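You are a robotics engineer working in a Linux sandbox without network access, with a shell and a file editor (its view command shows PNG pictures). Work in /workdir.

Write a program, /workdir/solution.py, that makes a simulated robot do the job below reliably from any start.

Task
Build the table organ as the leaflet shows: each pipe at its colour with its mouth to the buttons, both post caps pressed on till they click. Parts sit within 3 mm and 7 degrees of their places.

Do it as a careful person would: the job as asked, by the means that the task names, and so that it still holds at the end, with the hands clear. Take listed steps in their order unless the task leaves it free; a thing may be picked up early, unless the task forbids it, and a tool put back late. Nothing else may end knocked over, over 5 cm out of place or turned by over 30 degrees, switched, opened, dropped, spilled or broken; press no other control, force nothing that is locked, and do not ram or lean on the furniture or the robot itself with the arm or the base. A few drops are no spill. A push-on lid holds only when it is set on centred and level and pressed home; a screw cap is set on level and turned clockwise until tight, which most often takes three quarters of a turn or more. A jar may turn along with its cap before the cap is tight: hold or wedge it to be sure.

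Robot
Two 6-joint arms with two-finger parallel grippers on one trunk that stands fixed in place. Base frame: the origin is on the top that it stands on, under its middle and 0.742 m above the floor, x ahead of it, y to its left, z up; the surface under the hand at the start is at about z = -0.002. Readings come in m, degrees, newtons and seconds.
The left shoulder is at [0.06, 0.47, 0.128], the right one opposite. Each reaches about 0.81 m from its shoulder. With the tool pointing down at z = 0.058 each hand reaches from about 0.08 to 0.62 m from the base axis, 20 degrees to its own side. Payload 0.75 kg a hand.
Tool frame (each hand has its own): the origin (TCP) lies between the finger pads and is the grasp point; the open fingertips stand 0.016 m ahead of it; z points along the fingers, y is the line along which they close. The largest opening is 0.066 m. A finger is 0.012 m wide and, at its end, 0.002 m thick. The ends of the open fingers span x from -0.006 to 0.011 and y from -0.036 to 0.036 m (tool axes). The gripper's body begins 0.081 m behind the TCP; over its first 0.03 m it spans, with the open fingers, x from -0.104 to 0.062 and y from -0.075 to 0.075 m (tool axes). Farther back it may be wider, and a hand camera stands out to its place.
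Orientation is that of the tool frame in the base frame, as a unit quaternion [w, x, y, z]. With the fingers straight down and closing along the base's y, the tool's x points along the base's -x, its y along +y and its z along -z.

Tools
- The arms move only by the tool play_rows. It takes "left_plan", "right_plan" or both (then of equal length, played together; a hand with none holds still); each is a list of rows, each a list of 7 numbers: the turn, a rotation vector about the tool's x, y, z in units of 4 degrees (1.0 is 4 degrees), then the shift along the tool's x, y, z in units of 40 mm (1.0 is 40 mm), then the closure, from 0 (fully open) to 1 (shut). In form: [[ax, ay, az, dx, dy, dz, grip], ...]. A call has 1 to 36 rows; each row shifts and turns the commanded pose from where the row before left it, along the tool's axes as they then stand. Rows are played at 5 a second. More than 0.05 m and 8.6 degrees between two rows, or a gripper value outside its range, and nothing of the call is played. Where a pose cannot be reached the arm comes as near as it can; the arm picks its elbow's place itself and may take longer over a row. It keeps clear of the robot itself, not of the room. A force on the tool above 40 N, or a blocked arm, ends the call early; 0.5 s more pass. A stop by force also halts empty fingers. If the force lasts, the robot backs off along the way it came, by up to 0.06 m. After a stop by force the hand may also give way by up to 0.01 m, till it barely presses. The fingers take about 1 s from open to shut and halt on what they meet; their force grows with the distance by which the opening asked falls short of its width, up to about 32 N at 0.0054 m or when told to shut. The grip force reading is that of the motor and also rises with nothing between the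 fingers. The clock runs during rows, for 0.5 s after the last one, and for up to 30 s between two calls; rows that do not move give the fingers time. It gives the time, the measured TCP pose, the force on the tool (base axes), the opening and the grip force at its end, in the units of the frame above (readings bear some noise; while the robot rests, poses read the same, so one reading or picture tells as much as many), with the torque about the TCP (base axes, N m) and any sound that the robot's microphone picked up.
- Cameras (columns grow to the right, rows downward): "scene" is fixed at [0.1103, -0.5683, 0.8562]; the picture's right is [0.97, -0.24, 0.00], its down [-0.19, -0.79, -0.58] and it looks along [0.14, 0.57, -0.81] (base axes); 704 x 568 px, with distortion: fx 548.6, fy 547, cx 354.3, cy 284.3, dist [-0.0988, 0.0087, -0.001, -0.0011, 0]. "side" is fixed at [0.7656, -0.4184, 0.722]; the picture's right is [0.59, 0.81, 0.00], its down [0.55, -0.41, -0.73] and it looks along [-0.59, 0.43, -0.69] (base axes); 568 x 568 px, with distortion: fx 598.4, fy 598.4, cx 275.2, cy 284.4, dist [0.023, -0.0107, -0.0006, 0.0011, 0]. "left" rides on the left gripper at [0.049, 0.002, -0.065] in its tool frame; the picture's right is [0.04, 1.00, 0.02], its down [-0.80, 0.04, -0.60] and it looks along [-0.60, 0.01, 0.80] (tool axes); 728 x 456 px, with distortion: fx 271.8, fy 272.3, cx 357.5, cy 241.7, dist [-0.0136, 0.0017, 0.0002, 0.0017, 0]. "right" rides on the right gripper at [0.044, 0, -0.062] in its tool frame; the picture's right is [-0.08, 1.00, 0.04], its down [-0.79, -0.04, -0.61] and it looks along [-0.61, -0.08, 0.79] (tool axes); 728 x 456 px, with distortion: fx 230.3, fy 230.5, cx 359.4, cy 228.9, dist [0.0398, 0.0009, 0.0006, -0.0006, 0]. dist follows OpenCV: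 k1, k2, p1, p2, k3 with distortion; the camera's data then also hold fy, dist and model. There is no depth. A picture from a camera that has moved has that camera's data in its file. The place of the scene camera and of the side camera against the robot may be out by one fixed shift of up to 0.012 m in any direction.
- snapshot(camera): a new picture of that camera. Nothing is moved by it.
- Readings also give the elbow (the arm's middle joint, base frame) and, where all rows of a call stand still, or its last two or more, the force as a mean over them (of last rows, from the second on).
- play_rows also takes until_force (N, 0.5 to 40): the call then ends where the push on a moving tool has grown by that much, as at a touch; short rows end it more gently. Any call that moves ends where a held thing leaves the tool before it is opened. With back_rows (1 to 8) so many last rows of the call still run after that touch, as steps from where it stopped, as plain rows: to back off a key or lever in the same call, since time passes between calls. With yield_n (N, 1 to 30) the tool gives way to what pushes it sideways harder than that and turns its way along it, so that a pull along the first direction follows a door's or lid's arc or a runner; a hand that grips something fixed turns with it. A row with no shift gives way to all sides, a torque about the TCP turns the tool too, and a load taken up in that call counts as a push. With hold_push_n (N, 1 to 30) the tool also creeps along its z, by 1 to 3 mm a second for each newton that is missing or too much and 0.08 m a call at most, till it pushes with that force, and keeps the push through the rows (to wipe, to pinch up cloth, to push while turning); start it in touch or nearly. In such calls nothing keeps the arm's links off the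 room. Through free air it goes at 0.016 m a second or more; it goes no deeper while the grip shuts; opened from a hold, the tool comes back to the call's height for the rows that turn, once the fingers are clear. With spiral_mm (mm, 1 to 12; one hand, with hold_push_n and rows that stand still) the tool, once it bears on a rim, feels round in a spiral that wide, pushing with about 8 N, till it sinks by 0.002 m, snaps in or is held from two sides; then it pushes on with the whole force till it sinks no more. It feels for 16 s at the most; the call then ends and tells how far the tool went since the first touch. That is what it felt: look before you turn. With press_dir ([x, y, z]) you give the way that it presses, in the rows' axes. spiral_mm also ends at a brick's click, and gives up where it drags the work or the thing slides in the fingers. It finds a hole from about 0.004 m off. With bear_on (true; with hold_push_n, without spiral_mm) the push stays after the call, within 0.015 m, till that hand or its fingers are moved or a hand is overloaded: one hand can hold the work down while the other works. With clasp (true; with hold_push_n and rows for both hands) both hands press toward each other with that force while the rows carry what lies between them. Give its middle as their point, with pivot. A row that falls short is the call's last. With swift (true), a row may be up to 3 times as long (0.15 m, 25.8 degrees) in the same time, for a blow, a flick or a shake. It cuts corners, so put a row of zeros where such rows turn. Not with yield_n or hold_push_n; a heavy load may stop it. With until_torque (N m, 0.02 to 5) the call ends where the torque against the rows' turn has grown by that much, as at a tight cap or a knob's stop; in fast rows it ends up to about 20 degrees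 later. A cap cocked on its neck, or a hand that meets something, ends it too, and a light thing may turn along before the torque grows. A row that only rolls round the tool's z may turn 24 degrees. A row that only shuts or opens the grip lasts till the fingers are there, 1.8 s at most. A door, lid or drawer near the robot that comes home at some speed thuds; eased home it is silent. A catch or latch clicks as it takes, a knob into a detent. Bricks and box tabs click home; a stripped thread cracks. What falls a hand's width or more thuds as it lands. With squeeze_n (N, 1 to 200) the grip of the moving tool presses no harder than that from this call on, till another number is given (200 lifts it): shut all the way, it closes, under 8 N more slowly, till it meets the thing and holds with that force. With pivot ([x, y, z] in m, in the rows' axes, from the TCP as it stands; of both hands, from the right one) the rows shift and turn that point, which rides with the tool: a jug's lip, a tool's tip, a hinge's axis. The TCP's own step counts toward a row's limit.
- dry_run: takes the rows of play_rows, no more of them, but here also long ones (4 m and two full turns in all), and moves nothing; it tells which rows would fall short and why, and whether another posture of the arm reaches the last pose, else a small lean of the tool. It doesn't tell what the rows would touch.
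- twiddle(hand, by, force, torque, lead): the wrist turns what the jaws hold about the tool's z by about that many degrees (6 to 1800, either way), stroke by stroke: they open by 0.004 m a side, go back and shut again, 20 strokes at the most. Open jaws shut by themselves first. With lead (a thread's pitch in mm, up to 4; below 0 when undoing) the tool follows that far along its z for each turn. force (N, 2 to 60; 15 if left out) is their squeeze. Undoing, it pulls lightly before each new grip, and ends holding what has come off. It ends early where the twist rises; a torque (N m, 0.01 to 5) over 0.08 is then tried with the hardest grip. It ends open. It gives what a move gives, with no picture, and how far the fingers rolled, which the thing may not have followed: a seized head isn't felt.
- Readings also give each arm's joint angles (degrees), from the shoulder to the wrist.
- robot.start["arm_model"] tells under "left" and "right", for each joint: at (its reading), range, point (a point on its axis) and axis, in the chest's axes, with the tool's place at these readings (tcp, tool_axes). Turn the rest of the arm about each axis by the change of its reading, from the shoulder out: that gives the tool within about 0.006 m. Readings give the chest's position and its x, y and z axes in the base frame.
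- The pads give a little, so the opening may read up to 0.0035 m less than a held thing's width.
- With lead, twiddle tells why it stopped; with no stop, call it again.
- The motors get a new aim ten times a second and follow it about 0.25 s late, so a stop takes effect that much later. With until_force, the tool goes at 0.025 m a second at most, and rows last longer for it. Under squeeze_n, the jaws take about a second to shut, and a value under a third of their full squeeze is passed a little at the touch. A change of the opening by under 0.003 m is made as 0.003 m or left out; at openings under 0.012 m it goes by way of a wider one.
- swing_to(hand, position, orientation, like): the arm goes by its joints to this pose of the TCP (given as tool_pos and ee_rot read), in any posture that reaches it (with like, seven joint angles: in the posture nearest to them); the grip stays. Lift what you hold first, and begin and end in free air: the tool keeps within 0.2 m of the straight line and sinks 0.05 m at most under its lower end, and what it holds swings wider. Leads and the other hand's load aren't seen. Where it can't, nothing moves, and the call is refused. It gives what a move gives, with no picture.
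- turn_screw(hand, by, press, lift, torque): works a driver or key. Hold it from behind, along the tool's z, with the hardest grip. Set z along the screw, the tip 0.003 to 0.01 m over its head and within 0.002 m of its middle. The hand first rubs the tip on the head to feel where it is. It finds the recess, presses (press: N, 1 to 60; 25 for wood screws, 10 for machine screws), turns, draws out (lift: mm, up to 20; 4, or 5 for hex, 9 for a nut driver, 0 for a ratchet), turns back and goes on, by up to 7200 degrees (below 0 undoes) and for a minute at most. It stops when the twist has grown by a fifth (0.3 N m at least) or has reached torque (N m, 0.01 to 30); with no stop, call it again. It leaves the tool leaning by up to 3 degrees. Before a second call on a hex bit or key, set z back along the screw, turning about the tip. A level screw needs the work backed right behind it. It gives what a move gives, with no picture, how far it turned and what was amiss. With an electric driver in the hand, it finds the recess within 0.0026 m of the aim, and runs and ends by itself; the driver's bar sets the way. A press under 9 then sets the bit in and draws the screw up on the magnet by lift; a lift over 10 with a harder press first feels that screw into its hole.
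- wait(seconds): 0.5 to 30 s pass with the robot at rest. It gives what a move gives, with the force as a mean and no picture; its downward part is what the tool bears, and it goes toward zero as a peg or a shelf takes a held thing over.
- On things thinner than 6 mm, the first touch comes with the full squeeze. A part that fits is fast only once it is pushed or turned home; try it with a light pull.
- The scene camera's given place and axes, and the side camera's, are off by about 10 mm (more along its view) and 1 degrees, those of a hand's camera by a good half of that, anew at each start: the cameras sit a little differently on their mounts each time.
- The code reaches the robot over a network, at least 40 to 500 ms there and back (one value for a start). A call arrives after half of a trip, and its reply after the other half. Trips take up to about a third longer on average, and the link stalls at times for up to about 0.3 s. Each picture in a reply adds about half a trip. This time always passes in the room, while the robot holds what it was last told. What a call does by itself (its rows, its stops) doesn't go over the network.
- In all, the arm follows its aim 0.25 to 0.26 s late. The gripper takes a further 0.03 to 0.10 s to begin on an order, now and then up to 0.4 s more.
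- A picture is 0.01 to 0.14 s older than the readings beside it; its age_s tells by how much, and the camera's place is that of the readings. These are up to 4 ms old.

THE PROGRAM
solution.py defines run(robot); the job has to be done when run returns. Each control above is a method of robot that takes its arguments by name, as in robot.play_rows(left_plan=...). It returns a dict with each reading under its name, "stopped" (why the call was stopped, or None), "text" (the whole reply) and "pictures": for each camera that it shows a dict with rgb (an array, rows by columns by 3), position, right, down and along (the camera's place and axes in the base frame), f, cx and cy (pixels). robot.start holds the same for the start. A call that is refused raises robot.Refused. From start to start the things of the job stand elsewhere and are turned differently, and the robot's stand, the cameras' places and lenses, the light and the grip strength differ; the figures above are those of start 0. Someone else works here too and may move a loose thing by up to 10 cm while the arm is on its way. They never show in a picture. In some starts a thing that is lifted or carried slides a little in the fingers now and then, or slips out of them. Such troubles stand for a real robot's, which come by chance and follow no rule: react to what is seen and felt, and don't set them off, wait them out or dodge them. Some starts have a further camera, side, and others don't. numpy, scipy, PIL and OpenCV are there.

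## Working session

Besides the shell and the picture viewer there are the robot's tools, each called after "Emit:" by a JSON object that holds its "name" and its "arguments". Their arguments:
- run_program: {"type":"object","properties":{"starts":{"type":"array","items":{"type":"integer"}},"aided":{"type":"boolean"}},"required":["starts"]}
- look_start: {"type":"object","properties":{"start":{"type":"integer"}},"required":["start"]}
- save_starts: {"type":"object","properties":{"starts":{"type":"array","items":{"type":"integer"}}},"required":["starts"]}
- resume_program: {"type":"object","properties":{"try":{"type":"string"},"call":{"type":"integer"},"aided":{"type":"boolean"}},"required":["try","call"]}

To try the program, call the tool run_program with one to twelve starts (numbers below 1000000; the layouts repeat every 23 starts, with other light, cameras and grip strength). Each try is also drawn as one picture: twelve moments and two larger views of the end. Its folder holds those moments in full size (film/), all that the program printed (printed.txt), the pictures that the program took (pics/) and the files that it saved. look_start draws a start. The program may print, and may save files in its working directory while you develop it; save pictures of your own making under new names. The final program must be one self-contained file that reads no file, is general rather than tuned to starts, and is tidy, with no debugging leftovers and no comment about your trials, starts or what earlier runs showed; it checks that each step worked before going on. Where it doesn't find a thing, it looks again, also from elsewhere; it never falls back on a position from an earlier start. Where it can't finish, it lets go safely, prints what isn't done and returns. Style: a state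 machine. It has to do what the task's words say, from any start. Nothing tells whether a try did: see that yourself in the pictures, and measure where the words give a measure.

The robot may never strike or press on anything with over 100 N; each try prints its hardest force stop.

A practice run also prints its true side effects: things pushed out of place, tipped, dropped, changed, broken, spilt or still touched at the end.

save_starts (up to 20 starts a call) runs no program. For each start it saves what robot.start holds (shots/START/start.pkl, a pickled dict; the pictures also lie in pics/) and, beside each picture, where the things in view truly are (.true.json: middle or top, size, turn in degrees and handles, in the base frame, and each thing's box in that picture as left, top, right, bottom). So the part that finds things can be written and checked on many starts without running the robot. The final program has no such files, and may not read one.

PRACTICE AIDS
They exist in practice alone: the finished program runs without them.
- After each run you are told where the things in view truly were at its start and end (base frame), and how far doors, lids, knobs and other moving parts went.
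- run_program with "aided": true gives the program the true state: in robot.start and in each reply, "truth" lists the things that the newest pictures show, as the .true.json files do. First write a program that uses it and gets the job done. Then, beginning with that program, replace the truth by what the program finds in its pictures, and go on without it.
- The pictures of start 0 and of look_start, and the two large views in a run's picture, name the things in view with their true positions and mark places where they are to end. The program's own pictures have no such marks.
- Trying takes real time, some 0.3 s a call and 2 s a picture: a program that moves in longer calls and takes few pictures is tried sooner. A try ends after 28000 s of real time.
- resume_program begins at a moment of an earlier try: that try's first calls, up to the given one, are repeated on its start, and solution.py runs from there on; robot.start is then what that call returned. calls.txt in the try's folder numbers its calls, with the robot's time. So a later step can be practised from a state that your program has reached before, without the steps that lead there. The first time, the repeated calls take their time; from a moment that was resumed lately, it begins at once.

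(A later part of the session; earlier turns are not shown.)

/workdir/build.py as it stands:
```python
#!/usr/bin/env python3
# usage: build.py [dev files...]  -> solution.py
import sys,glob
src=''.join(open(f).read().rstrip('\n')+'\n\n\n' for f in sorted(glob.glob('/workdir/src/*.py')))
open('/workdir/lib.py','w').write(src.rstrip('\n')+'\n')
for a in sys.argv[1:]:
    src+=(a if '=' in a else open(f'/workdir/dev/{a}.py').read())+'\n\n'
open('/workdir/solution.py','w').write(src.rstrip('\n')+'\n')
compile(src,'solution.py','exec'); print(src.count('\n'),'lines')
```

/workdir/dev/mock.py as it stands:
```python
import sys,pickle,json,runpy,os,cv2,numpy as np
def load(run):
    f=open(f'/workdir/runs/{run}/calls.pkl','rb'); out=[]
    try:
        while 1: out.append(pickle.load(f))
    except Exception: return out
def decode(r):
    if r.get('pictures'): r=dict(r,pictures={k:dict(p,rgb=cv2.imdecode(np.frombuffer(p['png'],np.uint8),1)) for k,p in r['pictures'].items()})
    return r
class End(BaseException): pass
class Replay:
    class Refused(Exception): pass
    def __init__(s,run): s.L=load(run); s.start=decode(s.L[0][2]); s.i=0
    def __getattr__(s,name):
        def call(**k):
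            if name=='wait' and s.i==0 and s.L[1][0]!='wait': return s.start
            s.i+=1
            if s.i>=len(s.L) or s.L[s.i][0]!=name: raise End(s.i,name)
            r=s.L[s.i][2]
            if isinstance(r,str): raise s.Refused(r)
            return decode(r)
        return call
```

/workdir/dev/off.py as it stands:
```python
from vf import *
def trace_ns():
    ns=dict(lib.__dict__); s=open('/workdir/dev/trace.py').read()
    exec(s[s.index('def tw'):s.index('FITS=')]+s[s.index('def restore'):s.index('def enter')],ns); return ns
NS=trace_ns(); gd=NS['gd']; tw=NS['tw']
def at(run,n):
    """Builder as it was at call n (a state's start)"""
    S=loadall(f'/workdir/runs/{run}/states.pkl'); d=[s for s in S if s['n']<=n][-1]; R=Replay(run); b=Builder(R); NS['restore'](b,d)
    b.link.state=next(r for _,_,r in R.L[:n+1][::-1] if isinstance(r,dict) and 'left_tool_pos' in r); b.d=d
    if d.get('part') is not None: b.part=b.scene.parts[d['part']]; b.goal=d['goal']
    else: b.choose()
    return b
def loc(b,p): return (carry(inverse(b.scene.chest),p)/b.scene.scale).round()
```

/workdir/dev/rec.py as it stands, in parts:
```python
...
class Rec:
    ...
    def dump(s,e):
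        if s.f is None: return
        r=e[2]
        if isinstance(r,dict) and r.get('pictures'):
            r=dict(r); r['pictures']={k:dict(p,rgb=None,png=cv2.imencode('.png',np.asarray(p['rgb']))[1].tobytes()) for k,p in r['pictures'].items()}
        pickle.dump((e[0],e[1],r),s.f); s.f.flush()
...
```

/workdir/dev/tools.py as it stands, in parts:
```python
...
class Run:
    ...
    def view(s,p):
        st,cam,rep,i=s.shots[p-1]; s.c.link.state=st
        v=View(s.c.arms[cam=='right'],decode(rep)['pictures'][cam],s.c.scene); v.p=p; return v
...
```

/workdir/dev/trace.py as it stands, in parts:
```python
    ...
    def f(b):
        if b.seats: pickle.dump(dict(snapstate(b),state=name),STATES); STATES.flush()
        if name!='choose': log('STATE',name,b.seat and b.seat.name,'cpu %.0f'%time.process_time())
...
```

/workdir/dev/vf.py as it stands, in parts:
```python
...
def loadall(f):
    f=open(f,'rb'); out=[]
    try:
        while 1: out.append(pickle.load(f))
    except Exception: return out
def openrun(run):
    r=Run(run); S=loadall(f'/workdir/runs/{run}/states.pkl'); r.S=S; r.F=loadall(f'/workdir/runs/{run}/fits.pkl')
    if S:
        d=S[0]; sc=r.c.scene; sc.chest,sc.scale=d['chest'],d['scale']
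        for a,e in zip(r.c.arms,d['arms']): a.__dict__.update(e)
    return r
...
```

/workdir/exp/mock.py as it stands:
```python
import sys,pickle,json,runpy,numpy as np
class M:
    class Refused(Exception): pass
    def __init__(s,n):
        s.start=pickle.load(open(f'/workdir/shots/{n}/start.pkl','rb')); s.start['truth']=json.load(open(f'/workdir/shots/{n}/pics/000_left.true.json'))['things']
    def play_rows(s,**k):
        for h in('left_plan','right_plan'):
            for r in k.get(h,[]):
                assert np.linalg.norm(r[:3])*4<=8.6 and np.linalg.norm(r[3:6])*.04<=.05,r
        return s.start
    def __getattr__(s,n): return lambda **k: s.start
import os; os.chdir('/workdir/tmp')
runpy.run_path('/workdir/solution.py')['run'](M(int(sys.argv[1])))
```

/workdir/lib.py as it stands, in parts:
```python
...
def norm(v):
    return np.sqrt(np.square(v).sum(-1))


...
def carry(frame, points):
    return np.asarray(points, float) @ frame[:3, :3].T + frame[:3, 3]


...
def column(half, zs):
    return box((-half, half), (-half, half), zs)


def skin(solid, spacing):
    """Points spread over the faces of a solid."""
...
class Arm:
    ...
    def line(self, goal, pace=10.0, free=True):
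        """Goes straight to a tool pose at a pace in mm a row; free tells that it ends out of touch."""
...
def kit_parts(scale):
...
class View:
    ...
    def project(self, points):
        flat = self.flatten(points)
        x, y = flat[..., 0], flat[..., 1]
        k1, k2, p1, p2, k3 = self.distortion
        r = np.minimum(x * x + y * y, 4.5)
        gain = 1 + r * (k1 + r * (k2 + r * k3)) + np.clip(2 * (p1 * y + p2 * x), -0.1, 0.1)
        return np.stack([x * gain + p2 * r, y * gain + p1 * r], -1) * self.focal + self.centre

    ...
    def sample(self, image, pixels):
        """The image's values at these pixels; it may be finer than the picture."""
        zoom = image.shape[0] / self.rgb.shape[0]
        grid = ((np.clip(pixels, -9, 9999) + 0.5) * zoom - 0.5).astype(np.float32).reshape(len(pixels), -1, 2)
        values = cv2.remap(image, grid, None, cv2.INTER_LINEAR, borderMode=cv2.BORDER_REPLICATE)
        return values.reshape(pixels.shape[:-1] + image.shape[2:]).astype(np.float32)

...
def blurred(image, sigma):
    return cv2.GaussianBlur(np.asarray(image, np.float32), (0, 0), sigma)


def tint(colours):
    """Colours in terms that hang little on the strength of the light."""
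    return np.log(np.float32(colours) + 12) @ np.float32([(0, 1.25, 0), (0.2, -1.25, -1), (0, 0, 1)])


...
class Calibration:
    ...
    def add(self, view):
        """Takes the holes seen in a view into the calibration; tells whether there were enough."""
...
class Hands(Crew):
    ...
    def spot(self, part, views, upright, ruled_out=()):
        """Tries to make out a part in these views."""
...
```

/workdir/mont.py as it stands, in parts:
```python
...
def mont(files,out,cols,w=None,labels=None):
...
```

```bash
cd /workdir && ls runs/031_start102/pics | grep png | sort -n | awk -F_ '$1>110 && $1<520' | sed 's/.png//' | tr '\n' ' '; cat mont.py; cat dev/tools.py | head -80; cat runs/031_start102/pics/113_right.json | head -c 900
```

```text
113_right 116_right 119_right 123_right 128_left 132_left 135_left 138_left 142_left 147_right 152_right 156_right 159_left 161_right 162_left 169_right 170_left 173_left 174_right 179_left 190_right 194_left 197_left 201_left 204_left 207_left 211_left 215_left 219_left 226_right 230_left 233_left 236_left 240_left 243_left 247_left 253_left 256_left 259_right 261_left 262_right 269_left 270_right 275_right 276_left 279_left 282_right 284_left 285_right 290_right 291_left 294_left 297_right 299_left 300_right 307_left 308_right 310_left 311_right 317_left 318_right 320_left 321_right 328_left 329_right 331_left 332_right 339_left 340_right 345_right 359_left 365_left 375_left 379_right 383_left 388_left 393_right 397_left 403_right 410_right 413_left 416_left 420_left 425_left 430_left 434_right 436_left 437_right 450_right 455_left 458_left 461_left 464_left 469_left 472_right 475_right 479_left 482_left 486_left 491_left 501_right 509_right 512_right 515_right 518_right import sys,cv2,numpy as np
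def mont(files,out,cols,w=None,labels=None):
    ims=[cv2.imread(f) if isinstance(f,str) else f for f in files]
    if w: ims=[cv2.resize(i,(w,int(i.shape[0]*w/i.shape[1])),interpolation=cv2.INTER_AREA if w<i.shape[1] else cv2.INTER_CUBIC) for i in ims]
    H=max(i.shape[0] for i in ims);W=max(i.shape[1] for i in ims)
    rows=(len(ims)+cols-1)//cols
    M=np.zeros((rows*H,cols*W,3),np.uint8)
    for k,i in enumerate(ims):
        r,c=divmod(k,cols);M[r*H:r*H+i.shape[0],c*W:c*W+i.shape[1]]=i
        if labels: cv2.putText(M,str(labels[k]),(c*W+4,r*H+16),0,0.5,(0,255,255),1)
    cv2.imwrite(out,M)
if __name__=='__main__':
    mont(sys.argv[4:],sys.argv[1],int(sys.argv[2]),int(sys.argv[3]) or None,[f.split('/')[-1][:-4] if not f.startswith('shots') else f.split('/')[1] for f in sys.argv[4:]])
import sys,os; sys.path[:0]=['/workdir','/workdir/dev']
os.environ['OPENBLAS_NUM_THREADS']='1'
from lib import *
import lib,pickle,time
from mock import *
from mont import mont
np.set_printoptions(precision=2,suppress=True,linewidth=220)
def getcal(c): return (c.scene.chest,c.scene.scale,[(a.offsets,a.mount_error) for a in c.arms])
def setcal(c,v):
    c.scene.chest,c.scene.scale=v[:2]
    for a,o in zip(c.arms,v[2]): a.offsets,a.mount_error=o
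class Run:
    def __init__(s,run):
        s.run=run; r=Replay(run); s.c=Crew(r); s.L=r.L; s.truth=r.start.get('truth'); s.shots=[]; st=r.start
        for i,(n,k,rep) in enumerate(r.L):
            if isinstance(rep,str): continue
            if 'left_tool_pos' in rep: st=rep
            if n=='snapshot': s.shots.append((st,k['camera'],rep,i))
        f=f'/workdir/runs/{run}/cal.pkl'
        if os.path.exists(f): setcal(s.c,pickle.load(open(f,'rb')))
    def view(s,p):
        st,cam,rep,i=s.shots[p-1]; s.c.link.state=st
        v=View(s.c.arms[cam=='right'],decode(rep)['pictures'][cam],s.c.scene); v.p=p; return v
    def savecal(s): pickle.dump(getcal(s.c),open(f'/workdir/runs/{s.run}/cal.pkl','wb'))
def draw(view,items,half=None,size=360,centre=None):
    P=[]
    for shape,f,screens in items:
        p,_=shape.edges(f,view.eye); P.append(view.project(p[view.shows(p,screens)]))
    A=P[0] if P else []
    if half and centre is None: centre=view.project(carry(items[0][1],Z*(25 if items[0][0].length>60 else 8)))
    if centre is None: centre=(A.min(0)+A.max(0))/2 if len(A) else np.array([364,228])
    if half is None: half=np.ptp(A,axis=0).max()/2+12 if len(A) else 300
    z=size/(2*half); M=np.array([[z,0,size/2-z*centre[0]],[0,z,size/2-z*centre[1]]])
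    I=cv2.warpAffine(np.ascontiguousarray(view.rgb[...,::-1]),M,(size,size),flags=cv2.INTER_CUBIC); I=(255*(I/255.)**.75).astype(np.uint8)
    for k,p in enumerate(P):
        for q in p*z+M[:,2]: cv2.circle(I,tuple((q*8).round().astype(int)),6,[(0,255,0),(255,255,0),(255,0,255)][k%3],-1,cv2.LINE_AA,3)
    return I
def truthparts(r,truth=None):
    sc=r.c.scene; out=[]; kit=kit_parts(sc.scale)
    for t in truth or r.truth:
        n=t['name'].split()[0]; kind='pipe' if n in PIPES else 'rack' if 'rack' in t['name'] else 'button' if 'button' in t['name'] else 'cap' if 'cap' in t['name'] else None
        if not kind: continue
        p=next(p for p in kit if p.kind==kind and p.place is None and (kind!='pipe' or p.colour==n))
        p.place=pose(1e3*np.array(t['centre']),spin_z((t['yaw']+90)*DEG))@pose(-p.shape.middle); p.tilt=t['tilt']; out.append(p)
    return out
def sideview(v,frame,half,zs,s,ppm=8):
    """picture laid on the plane through the frame's z axis that faces the camera"""
    e=carry(inverse(frame),v.eye); a=unit(np.cross(Z,e)); us=np.arange(-half,half+1e-6,1/ppm); ws=np.arange(zs[1],zs[0]-1e-6,-1/ppm)
    P=carry(frame,s*(ws[:,None,None]*Z+us[None,:,None]*a)); I=cv2.remap(np.ascontiguousarray(v.rgb[...,::-1]),v.project(P).astype(np.float32),None,cv2.INTER_CUBIC); I=(255*(I/255.)**.7).astype(np.uint8)
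    for z in range(int(zs[0])//5*5,int(zs[1]),5): y=int((zs[1]-z)*ppm); cv2.line(I,(0,y),(8,y),(0,255,255)); cv2.putText(I,str(z),(9,y+4),0,.35,(0,255,255))
    for u in range(-int(half)//5*5,int(half)+1,5): x=int((u+half)*ppm); cv2.line(I,(x,0),(x,8),(0,255,255))
    cv2.putText(I,'el%d d%d'%(np.arcsin(unit(e-Z*np.mean(zs))[2])/DEG,norm(e-Z*np.mean(zs))),(30,24),0,.45,(0,255,255)); return I
{"position": [0.3167, -0.2238, 0.2791], "right": [0.2055, 0.8888, -0.4097], "down": [0.5764, 0.2284, 0.7846], "along": [0.7909, -0.3973, -0.4654], "f": 274.3, "cx": 363.0, "cy": 224.8, "fy": 274.7, "dist": [0.0164, -0.0051, -0.0003, -0.0014, 0], "model": "radial", "age_s": 0.023}
```

```bash
cd /workdir && P=runs/031_start102/pics; python3 mont.py tmp/m.png 3 600 $P/{194_left,197_left,204_left,207_left,211_left,215_left,230_left,233_left,243_left,247_left,253_left,256_left}.png
```

```text
(no output)
```

View /workdir/tmp/m.png

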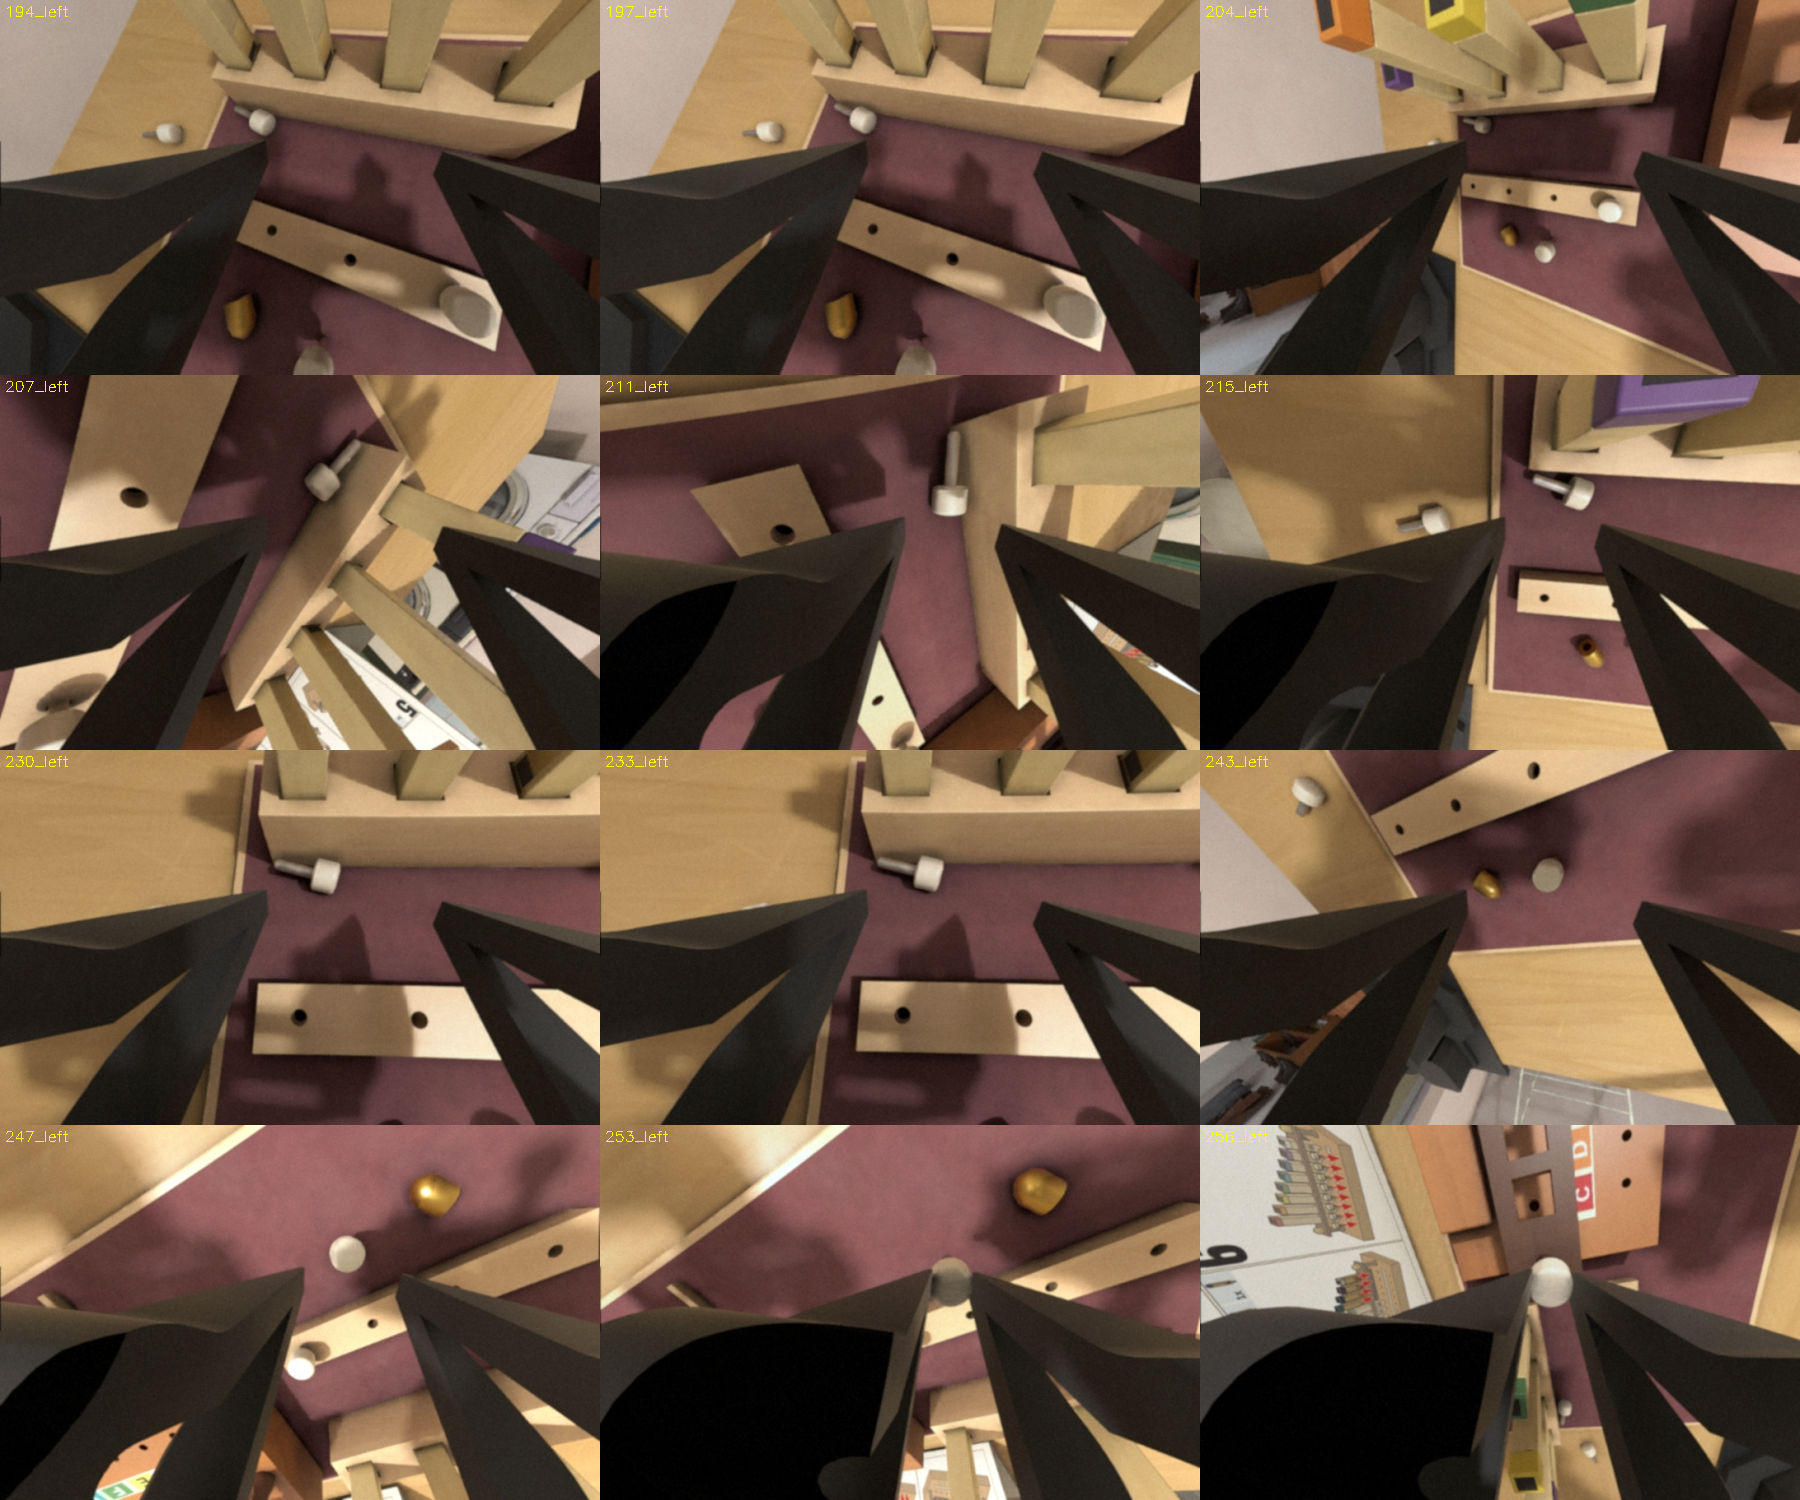

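```bash
cd /workdir && P=runs/031_start102/pics; python3 mont.py tmp/m.png 3 500 $P/{011_left,015_left,023_left,037_left,048_left,056_left,062_right,135_left,179_left}.png; python3 build.py rec trace "TMAX=330"
```

```text
2571 lines
```

View /workdir/tmp/m.png

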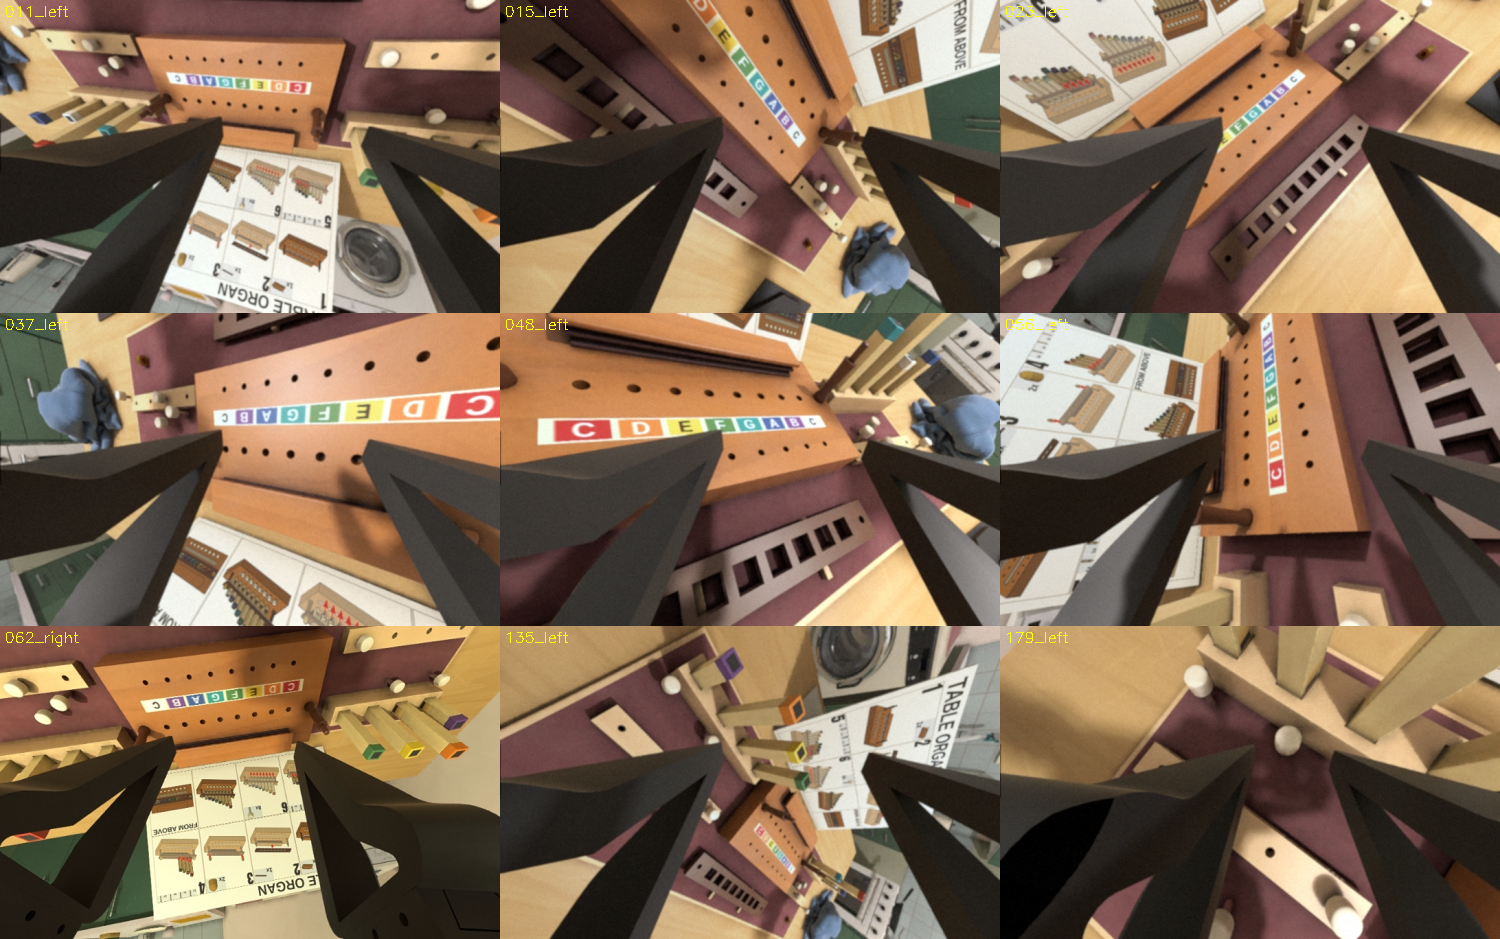

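Emit:
{"name": "run_program", "arguments": {"starts": [102], "aided": true}}

```text
start 102: the program ran to its end; ended at 332 s after 168 calls; force stops 0; side effects: organ key2 is still touched; picture: runs/032_start102/film.png
truly, at the start (base frame, m): pipe rack middle [0.248, -0.045, 0.016], turned 92.0 degrees; red tipped pipe middle [0.447, -0.293, 0.095], turned 93.0 degrees; organ button middle [0.314, 0.154, 0.023], turned 89.0 degrees; orange tipped pipe middle [0.413, 0.265, 0.086], turned 2.0 degrees; organ button middle [0.259, 0.205, 0.023], turned 8.0 degrees; yellow tipped pipe middle [0.416, 0.213, 0.079], turned -175.0 degrees; organ button middle [0.379, 0.246, 0.023], turned -166.0 degrees; green tipped pipe middle [0.419, 0.16, 0.075], turned 88.0 degrees; organ button middle [0.375, 0.325, 0.023], turned -175.0 degrees; teal tipped pipe middle [0.444, -0.241, 0.069], turned 93.0 degrees; organ button middle [0.364, -0.265, 0.023], turned 149.0 degrees; blue tipped pipe middle [0.454, -0.398, 0.063], turned 93.0 degrees; organ button middle [0.342, -0.3, 0.023], turned -114.0 degrees; purple tipped pipe middle [0.41, 0.318, 0.058], turned 9.0 degrees; organ button middle [0.382, -0.298, 0.023], turned 132.0 degrees; white tipped pipe middle [0.45, -0.346, 0.055], turned 99.0 degrees
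truly, at the end (base frame, m): pipe rack middle [0.399, -0.043, 0.104], turned 95.0 degrees; red tipped pipe middle [0.447, -0.293, 0.095], turned 93.0 degrees; orange tipped pipe middle [0.413, 0.266, 0.086], turned 2.0 degrees; organ button middle [0.388, 0.082, 0.137], turned 160.0 degrees; yellow tipped pipe middle [0.416, 0.213, 0.079], turned -175.0 degrees; organ button middle [0.379, 0.246, 0.023], turned -166.0 degrees; green tipped pipe middle [0.42, 0.16, 0.075], turned 88.0 degrees; organ button middle [0.375, 0.325, 0.023], turned -175.0 degrees; teal tipped pipe middle [0.444, -0.241, 0.068], turned 93.0 degrees; organ button middle [0.364, -0.265, 0.023], turned 149.0 degrees; blue tipped pipe middle [0.454, -0.398, 0.063], turned 93.0 degrees; organ button middle [0.342, -0.3, 0.023], turned -114.0 degrees; purple tipped pipe middle [0.41, 0.318, 0.058], turned 9.0 degrees; organ button middle [0.382, -0.297, 0.023], turned 132.0 degrees; white tipped pipe middle [0.45, -0.346, 0.055], turned 99.0 degrees; organ button middle [0.337, -0.431, 0.023], turned -112.0 degrees
ttr(self.robot, control)(**arguments)
                 ~~~~~~~~~~~~~~~~~~~~~~~~~~~~^^^^^^^^^^^^^
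  File "solution.py", line 2475, in call
    if Rec.t>globals().get('TMAX',1e9): raise RuntimeError('time up')
                                        ^^^^^^^^^^^^^^^^^^^^^^^^^^^^^
RuntimeError: time up
```

```bash
cd /workdir && ls dev; cat dev/sv2.py dev/cc.py; ./lg 032_start102 100 170 "TEXT|travel|  sight|  line" | cut -c1-170 | head -70; ls -d runs/*/states.pkl | wc -l
```

```text
cat.py
cc.py
cf.py
cock.py
d1.py
d2.py
d3.py
d4.py
d5.py
drift.py
drop.py
ed.py
ins.py
lin.py
mock.py
off.py
rec.py
res.py
shift.py
sup.py
sv.py
sv2.py
sv3.py
sv4.py
tools.py
tr.py
trace.py
vf.py
wrongway.py
zoom.py
# survey replay: sv2.py runs...
from off import *
for run in sys.argv[1:]:
    r=openrun(run); b=at(run,r.S[0]['n']); sc=b.scene; first=r.S[0]['pics']; t=time.time()
    V=[r.view(k) for k in range(first+1,min(first+10,r.S[1]['pics'])+1)]
    for kinds,up in((("rack","pipe","button"),True),(("pipe","cap"),False)):
        for p in sc.parts:
            if p.place is None and p.kind in kinds: b.spot(p,V,up)
    out=[]; T=r.truth; unl=0
    for p in sc.parts:
        if p.place is None: out.append('MISSING '+p.name); continue
        if p.kind=='cap': out.append('cap%s'%loc(b,p.middle)[:2].astype(int)); continue
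        d=min(norm((1e3*np.array(x['centre'])-p.middle)[:2]) for x in T if p.kind in x['name'].split()[-1] and (p.kind!='pipe' or p.colour in x['name']))
        if d>10: out.append('%s%s'%(p.name if p.kind!='button' else 'b',loc(b,p.middle)[:2].astype(int)))
    print(run[9:],*out,flush=True)
# cc.py kind runs : replays the confirms of small parts; prints the axis error against the pose at the good grip
from off import *
kind=sys.argv[1]
for run in sys.argv[2:]:
    r=openrun(run); log=[l.replace('[',' ').replace(']',' ').split() for l in open(f'/workdir/runs/{run}/log.txt')]; seq=[]; n0=None; st=''
    for w in log:
        if len(w)<5: continue
        if w[3]=='STATE':
            st=' '.join(w[4:-2])
            if w[4]=='pick' and kind in st and n0 is None: n0=int(w[0]); seq=[]
            if w[4] in('find','doubt'): n0=None
            if w[4]=='plan' and n0 is not None:
                ref=[f for f in r.F if f[2]==seq[-1][0] and kind in f[1]][-1][3]
                if len(seq)>1 or ref[2,2]<0.9 or kind=='cap':
                    b=at(run,n0); p=b.part; out=[]; e0=np.arccos(np.clip(p.pose[:3,2]@ref[:3,2],-1,1))/DEG
                    for k,old in seq:
                        if k is None: p.views=[]; out.append('grip'); continue
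                        v=r.view(k); v.scene=b.scene; ok=b.confirm(p,v); out.append('%d:%s'%(k,'%.0f'%(np.arccos(np.clip(p.pose[:3,2]@ref[:3,2],-1,1))/DEG) if ok else 'no'))
                    print(run,'up' if ref[2,2]>0.9 else 'lying','%.0f'%e0,*out,'d%.1f'%norm(p.middle-carry(ref,p.shape.middle)),flush=True)
                n0=None
        elif n0 is not None and w[3]=='confirm': seq.append((int(w[2][1:]),w[4]))
        elif n0 is not None and 'missed' in w: seq.append((None,0))
118 p36 spot dark rack True [-159. 8. -38.] [0. 0.0 1.] 
118 p36 spot red pipe True [38. -267. -48.] [-0. -0. 1.] [0. -0.3 -0.4 -0.3]
118 p36 spot orange pipe True [37. 318. -45.] [-0.0 0.0 1.] [0.1 0. 0. -0.9]
118 p36 spot yellow pipe True [37. 267. -47.] [-0.0 -0. 1.] [0.1 -0.4 0. 0.]
118 p36 spot green pipe True [37. 210. -47.] [-0.0 -0. 1.] [0. -0.3 -0.5 -0.2]
118 p36 spot teal pipe True [37. -211. -48.] [-0.0 0. 1.] [0. -0.4 -0.6 -0.2]
118 p36 spot blue pipe True [28. -377. -44.] [0.0 0.0 1.] [0. 0. -0.4 -0.7]
118 p36 spot purple pipe True [34. 373. -46.] [0.0 0.0 1.] [0.2 0. 0. -0.9]
118 p36 spot white pipe True [35. -319. -48.] [0.0 0.0 1.] [0. 0. -0.2 -0.3]
118 p36 spot white button True [-74. 210. -44.] [-0.0 0.0 1.] 
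118 p36 spot white button True [-1. 385. -41.] [-0.0 -0.0 1.] 
118 p36 spot white button True [-4. 300. -45.] [0.0 0.0 1.] 
118 p36 spot white button True [-131. 266. -44.] [0.0 0.0 1.] 
118 p36 spot white button True [-88. -404. -50.] [-0. 0.0 1.] 
118 p36 spot white button True [-49. -227. -47.] [-0.0 -0.0 1.] 
118 p36 spot white button True [-33. -263. -43.] [-0.0 -0.0 1.] 
118 p36 spot white button True [-78. -266. -41.] [0.0 -0.0 1.] 
118 p36 spot brass cap False [-4. 299. -15.] [-0.1 -0.1 0.9] 
118 p36 spot brass cap False [-132. 268. -9.] [-0.1 0.1 0.9] 
118 p36 STATE pick rack cpu 29
118 p36 chain r(h4 p20 a90)
122 p37 confirm True [-0. -1.4 1.1] [0.4 0.2 0.2] [-159.4 6.4 -36.4]
125 p37 grip r 41.50
126 p37 STATE plan rack cpu 29
127 p38 chain r(h4 p20 a90)
127 p38 STATE present rack cpu 29
130 p39 measure own [1.5 1.2 25.0 -0.4 -0.4 -0.2] d [0.0 -0.0 -0.0] doubt 0.68
133 p40 measure l [1.8 1.7 26.1 -1.1 -0.1 -0.2] d [1.2 0.0 -0.0] doubt 0.48
133 p40 STATE lower rack cpu 30
135 p41 measure own [-1.6 -2.2 10.3 0.4 0.1 0.0] d [-0.0 -0.0 -0.1] doubt 0.67
136 p42 measure l [-1.3 -2.0 11.0 0.5 0.3 0.1] d [-0.0 0.1 0.0] doubt 0.46
141 p42 feel moved [-0.7 -3.4 -14.8] False
142 p43 measure own [0.5 -0.4 -18.9 -0.6 -0.0 0.0] d [0.0 0.0 0.0] doubt 0.53
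143 p44 measure l [0.6 -0.2 -18.8 -0.4 0.0 0.0] d [0.4 -0.0 -0.1] doubt 0.22
143 p44 STATE release rack cpu 31
145 p44 STATE inspect rack cpu 31
147 p46 board [-1.8 -0.7 0. 0. 0. 1.1]
147 p46 measure l [0.9 -0.1 -19.0 0.5 0.0 -0.1] d [0.0 -0.0 -0.0] doubt 1.19
147 p46 measure r [0.4 -0.0 -18.9 0.4 0.0 0.0] d [-0.2 -0.0 -0.3] doubt 0.21
147 p46 STATE pick left cap cpu 31
147 p46 chain l(h10 p-15 a-60)
151 p47 confirm True [1.1 -1.3 -8.4] [8.5 2.7 0.3] [-124.0 271.3 -17.9]
154 p47 grip l 15.50
155 p47 STATE plan left cap cpu 32
156 p48 chain l(h13 p-18 a-60)
156 p48 STATE present left cap cpu 32
159 p49 measure own [-1.8 -0.2 24.4 0.5 3.2 -30.2] d [-0.1 -0.0 -0.0] doubt 0.54
163 p50 measure r [-2.1 0.3 24.5 0.3 3.7 -30.1] d [-0.6 -1.6 0.1] doubt 0.39
163 p50 STATE lower left cap cpu 33
165 p51 measure own [-0.3 -3.3 24.1 -0.4 0.1 -30.4] d [0. 0.0 -0.0] doubt 0.64
166 p52 measure r [-0.4 -3.3 24.2 -0.7 0.2 -30.4] d [0.0 0.2 -0.0] doubt 0.41
169 p52 Traceback (most recent call last):
169 p52 cpu 32.88
102
```

```bash
cd /workdir && cat > tmp/capdata.py <<'E'
from off import *
import glob
out=[]
for d in sorted(glob.glob('/workdir/runs/*/states.pkl')):
    run=d.split('/')[-2]
    try:
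        S=loadall(d)
        if not S or S[0]['n']<40: continue
        r=openrun(run)
    except Exception as e: print(run,e); continue
    log=[l.replace('[',' ').replace(']',' ').split() for l in open(f'/workdir/runs/{run}/log.txt')]
    sc=r.c.scene; kit={p.name:p for p in kit_parts(sc.scale)}; last=None; st=''
    rec=dict(run=run,pal=[{k:np.array(v) for k,v in a.palette.items()} for a in r.c.arms],seen=[])
    for w in log:
        if len(w)<5: continue
        if w[3]=='STATE':
            if w[4]=='plan' and last:
                k,name=last; fs=[f for f in r.F if f[2]==k and f[1]==name and f[3] is not None]
                if fs:
                    v=r.view(k); p=kit[name]; px=v.project(carry(fs[-1][3],p.badge+skin(column(4,(-4,4)),4)))
                    rec['seen'].append((name,v.arm.side,k,v.sample(blurred(v.rgb,1.0),px),fs[-1][3]))
            st=' '.join(w[4:-2]); last=None
        elif w[3]=='confirm' and st.startswith('pick') and ('cap' in st or 'button' in st): last=(int(w[2][1:]),'brass cap' if 'cap' in st else 'white button')
    out.append(rec)
pickle.dump(out,open('/workdir/tmp/capdata.pkl','wb')); print(len(out),sum(len(x['seen']) for x in out))
E
time ./py tmp/capdata.py
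```

```text
99 784
real	0m46.702s
user	0m37.132s
sys	0m2.646s
```

```bash
cd /workdir && cat > tmp/capplot.py <<'E'
from off import *
D=pickle.load(open('/workdir/tmp/capdata.pkl','rb'))
def panel(f,title,lim):
    I=np.full((520,520,3),255,np.uint8); (x0,x1),(y0,y1)=lim
    P=lambda p:(int((p[0]-x0)/(x1-x0)*520),int(520-(p[1]-y0)/(y1-y0)*520))
    for g in np.arange(-3,3,.25):
        cv2.line(I,P((g,y0)),P((g,y1)),(225,)*3); cv2.line(I,P((x0,g)),P((x1,g)),(225,)*3); cv2.putText(I,'%.2f'%g,(P((g,0))[0],515),0,.3,0); cv2.putText(I,'%.2f'%g,(0,P((0,g))[1]),0,.3,0)
    for rec in D:
        bad='102' in rec['run']
        for n,side in enumerate(('left','right')):
            pal={k:tint(np.median(v,0)) for k,v in rec['pal'][n].items()}
            if 'wood' not in pal: continue
            for k,c in(('chest',(20,60,140)),('yellow',(0,210,210)),('white',(180,180,180)),('wood',(120,200,120)),('mat',(160,0,160))):
                cv2.circle(I,P(f(pal[k],pal)),6 if bad and n==0 else 2,c,2 if bad and n==0 else 1)
            for name,s,k,px,fr in rec['seen']:
                if s==side: cv2.circle(I,P(f(np.median(tint(px),0),pal)),5 if bad else 2,(0,0,255) if 'cap' in name else (255,0,0),-1)
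    cv2.putText(I,title,(40,15),0,.5,0); return I
mont([panel(lambda t,p:(t-p['yellow'])[1:],'- yellow',((-.6,1),(-1,1.5))),panel(lambda t,p:(t-p['wood'])[1:],'- wood',((-.6,1),(-1.6,.9))),panel(lambda t,p:(t-p['chest'])[1:],'- chest',((-1.1,.5),(-1.5,1)))],'/workdir/tmp/m.png',3)
rec=[x for x in D if '102' in x['run']][0]
for k,v in rec['pal'][0].items(): print(k,np.median(v,0),tint(np.median(v,0)))
E
./py tmp/capplot.py
```

```text
dark [35. 32. 28.] [ 0.76  0.08 -0.1 ]
red [215.  81.  79.] [ 0.91  1.12 -0.02]
orange [239.  155.   93.5] [ 1.02  0.51 -0.46]
yellow [243. 234. 119.] [ 1.1   0.04 -0.63]
green [121.5 165.5 110. ] [ 1.04 -0.36 -0.37]
teal [ 98.5 180.  178.5] [ 1.05 -0.69 -0.01]
blue [103.  126.  182.5] [ 0.99 -0.23  0.34]
purple [152. 115. 170.] [0.97 0.32 0.36]
white [242.  254.5 255. ] [ 1.12 -0.06  0.  ]
chest [216.  148.5  91.5] [ 1.02  0.44 -0.44]
mat [114.  72.  70.] [ 0.89  0.51 -0.02]
wood [169.  135.   95.5] [ 1.    0.26 -0.31]
```

View /workdir/tmp/m.png

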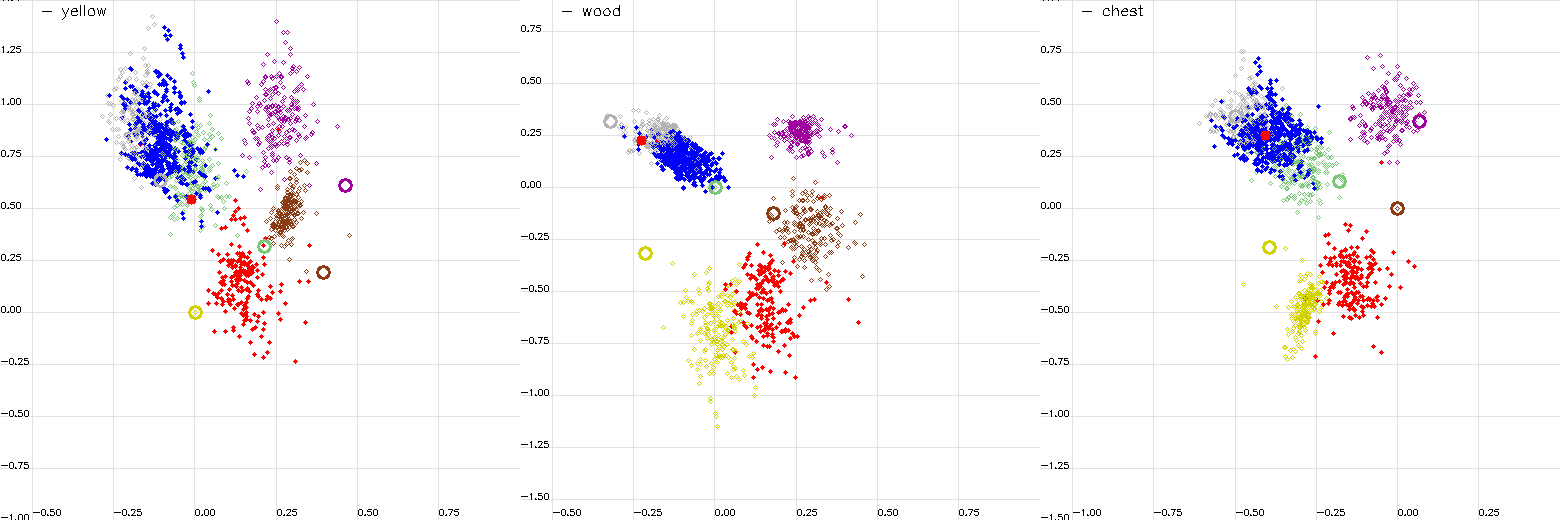

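```bash
cd /workdir && cp -r src tmp/src_031 && cat > dev/sv5.py <<'E'
# survey replay over all runs: caps against the poses at which they were gripped; others against the truth
from off import *
D=pickle.load(open('/workdir/tmp/capdata.pkl','rb')); k,m=map(int,sys.argv[1:3]); seen=set(); todo=[]
for rec in D[::-1]:
    s=rec['run'].split('_')[1]
    if s not in seen: seen.add(s); todo.append(rec)
for rec in todo[k::m]:
    run=rec['run']
    try:
        r=openrun(run); b=at(run,r.S[0]['n']); sc=b.scene; first=r.S[0]['pics']
        V=[r.view(k) for k in range(first+1,min(first+10,r.S[1]['pics'])+1)]
    except Exception as e: print(run,'skip',repr(e)[:40]); continue
    for v in V: v.scene=sc
    for kinds,up in((("rack","pipe","button"),True),(("cap",),False)):
        for p in sc.parts:
            if p.place is None and p.kind in kinds: b.spot(p,V,up)
    out=[]; caps=[x[4] for x in rec['seen'] if 'cap' in x[0] and '102' not in run]
    for p in sc.parts:
        if p.place is None: out.append('MISSING '+p.name); continue
        if p.kind=='cap':
            d=min([norm(carry(f,p.shape.middle)-p.middle) for f in caps],default=999)
            if d>14: out.append('cap%s/%d'%(loc(b,p.middle).astype(int),len(caps)))
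    print(run,*out,flush=True)
E
python3 build.py; (time (./py dev/sv5.py 0 2 > tmp/old0.txt & ./py dev/sv5.py 1 2 > tmp/old1.txt; wait)) 2>&1 | tail -4; cat tmp/old?.txt | sort | awk 'NF>1' | cut -c1-130; cat tmp/old?.txt | wc -l
```

```text
2455 lines

real	5m36.698s
user	10m52.466s
sys	0m5.235s
018_start15 cap[-175  353  -39]/2
018_start19 cap[-210 -286  -29]/1
018_start3 MISSING white button
018_start5 MISSING white button
019_start11 MISSING white button
019_start4 MISSING white button
019_start6 MISSING white button
022_start24 MISSING white button
023_start26 MISSING white button
023_start41 cap[-230  281  -44]/2
023_start47 MISSING white button
023_start57 cap[-248 -339  -43]/2
023_start64 cap[-230  278  -45]/2
024_start31 MISSING white button
025_start50 cap[-232 -331  -33]/2
025_start53 cap[-123  286  -31]/2 MISSING white button
027_start12 cap[-254  304  -43]/0 cap[-251 -325  -44]/0
027_start37 cap[-135  267  -37]/0 cap[-203 -297  -30]/0
027_start42 cap[-213 -283  -38]/0 cap[-239  294  -39]/0 MISSING white button
027_start46 cap[-151 -310  -36]/0 cap[-199  324  -32]/0
027_start63 cap[-205 -267  -30]/0 cap[-155  227  -39]/0
028_start69 cap[-151 -309  -37]/0 cap[-197  327  -26]/0 MISSING white button
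028_start70 cap[-193  341  -34]/0 cap[-225 -309  -42]/0
028_start71 cap[-231  227  -44]/0 cap[-194 -338  -38]/0
028_start72 cap[-159  326  -37]/0 cap[-165 -331  -32]/0
029_start75 MISSING white button
029_start76 cap[-123  286  -29]/2
029_start80 cap[-249 -339  -47]/3 MISSING white button
029_start88 cap[ 78 124  13]/2 MISSING white button
030_start92 cap[-149 -310  -37]/0 cap[-204  327  -34]/0
030_start93 cap[-194  340  -34]/0 cap[-224 -308  -40]/0
030_start94 cap[-230  229  -41]/0 cap[-191 -335  -24]/0
030_start95 cap[-161  325  -35]/0 cap[-166 -333  -32]/0
030_start96 cap[-238  327  -43]/0 cap[-233 -331  -37]/0
030_start97 cap[-214  234  -35]/0 cap[-200 -315  -33]/0
032_start102 cap[ -5 298  -4]/0 cap[-133  270    2]/0
71
```

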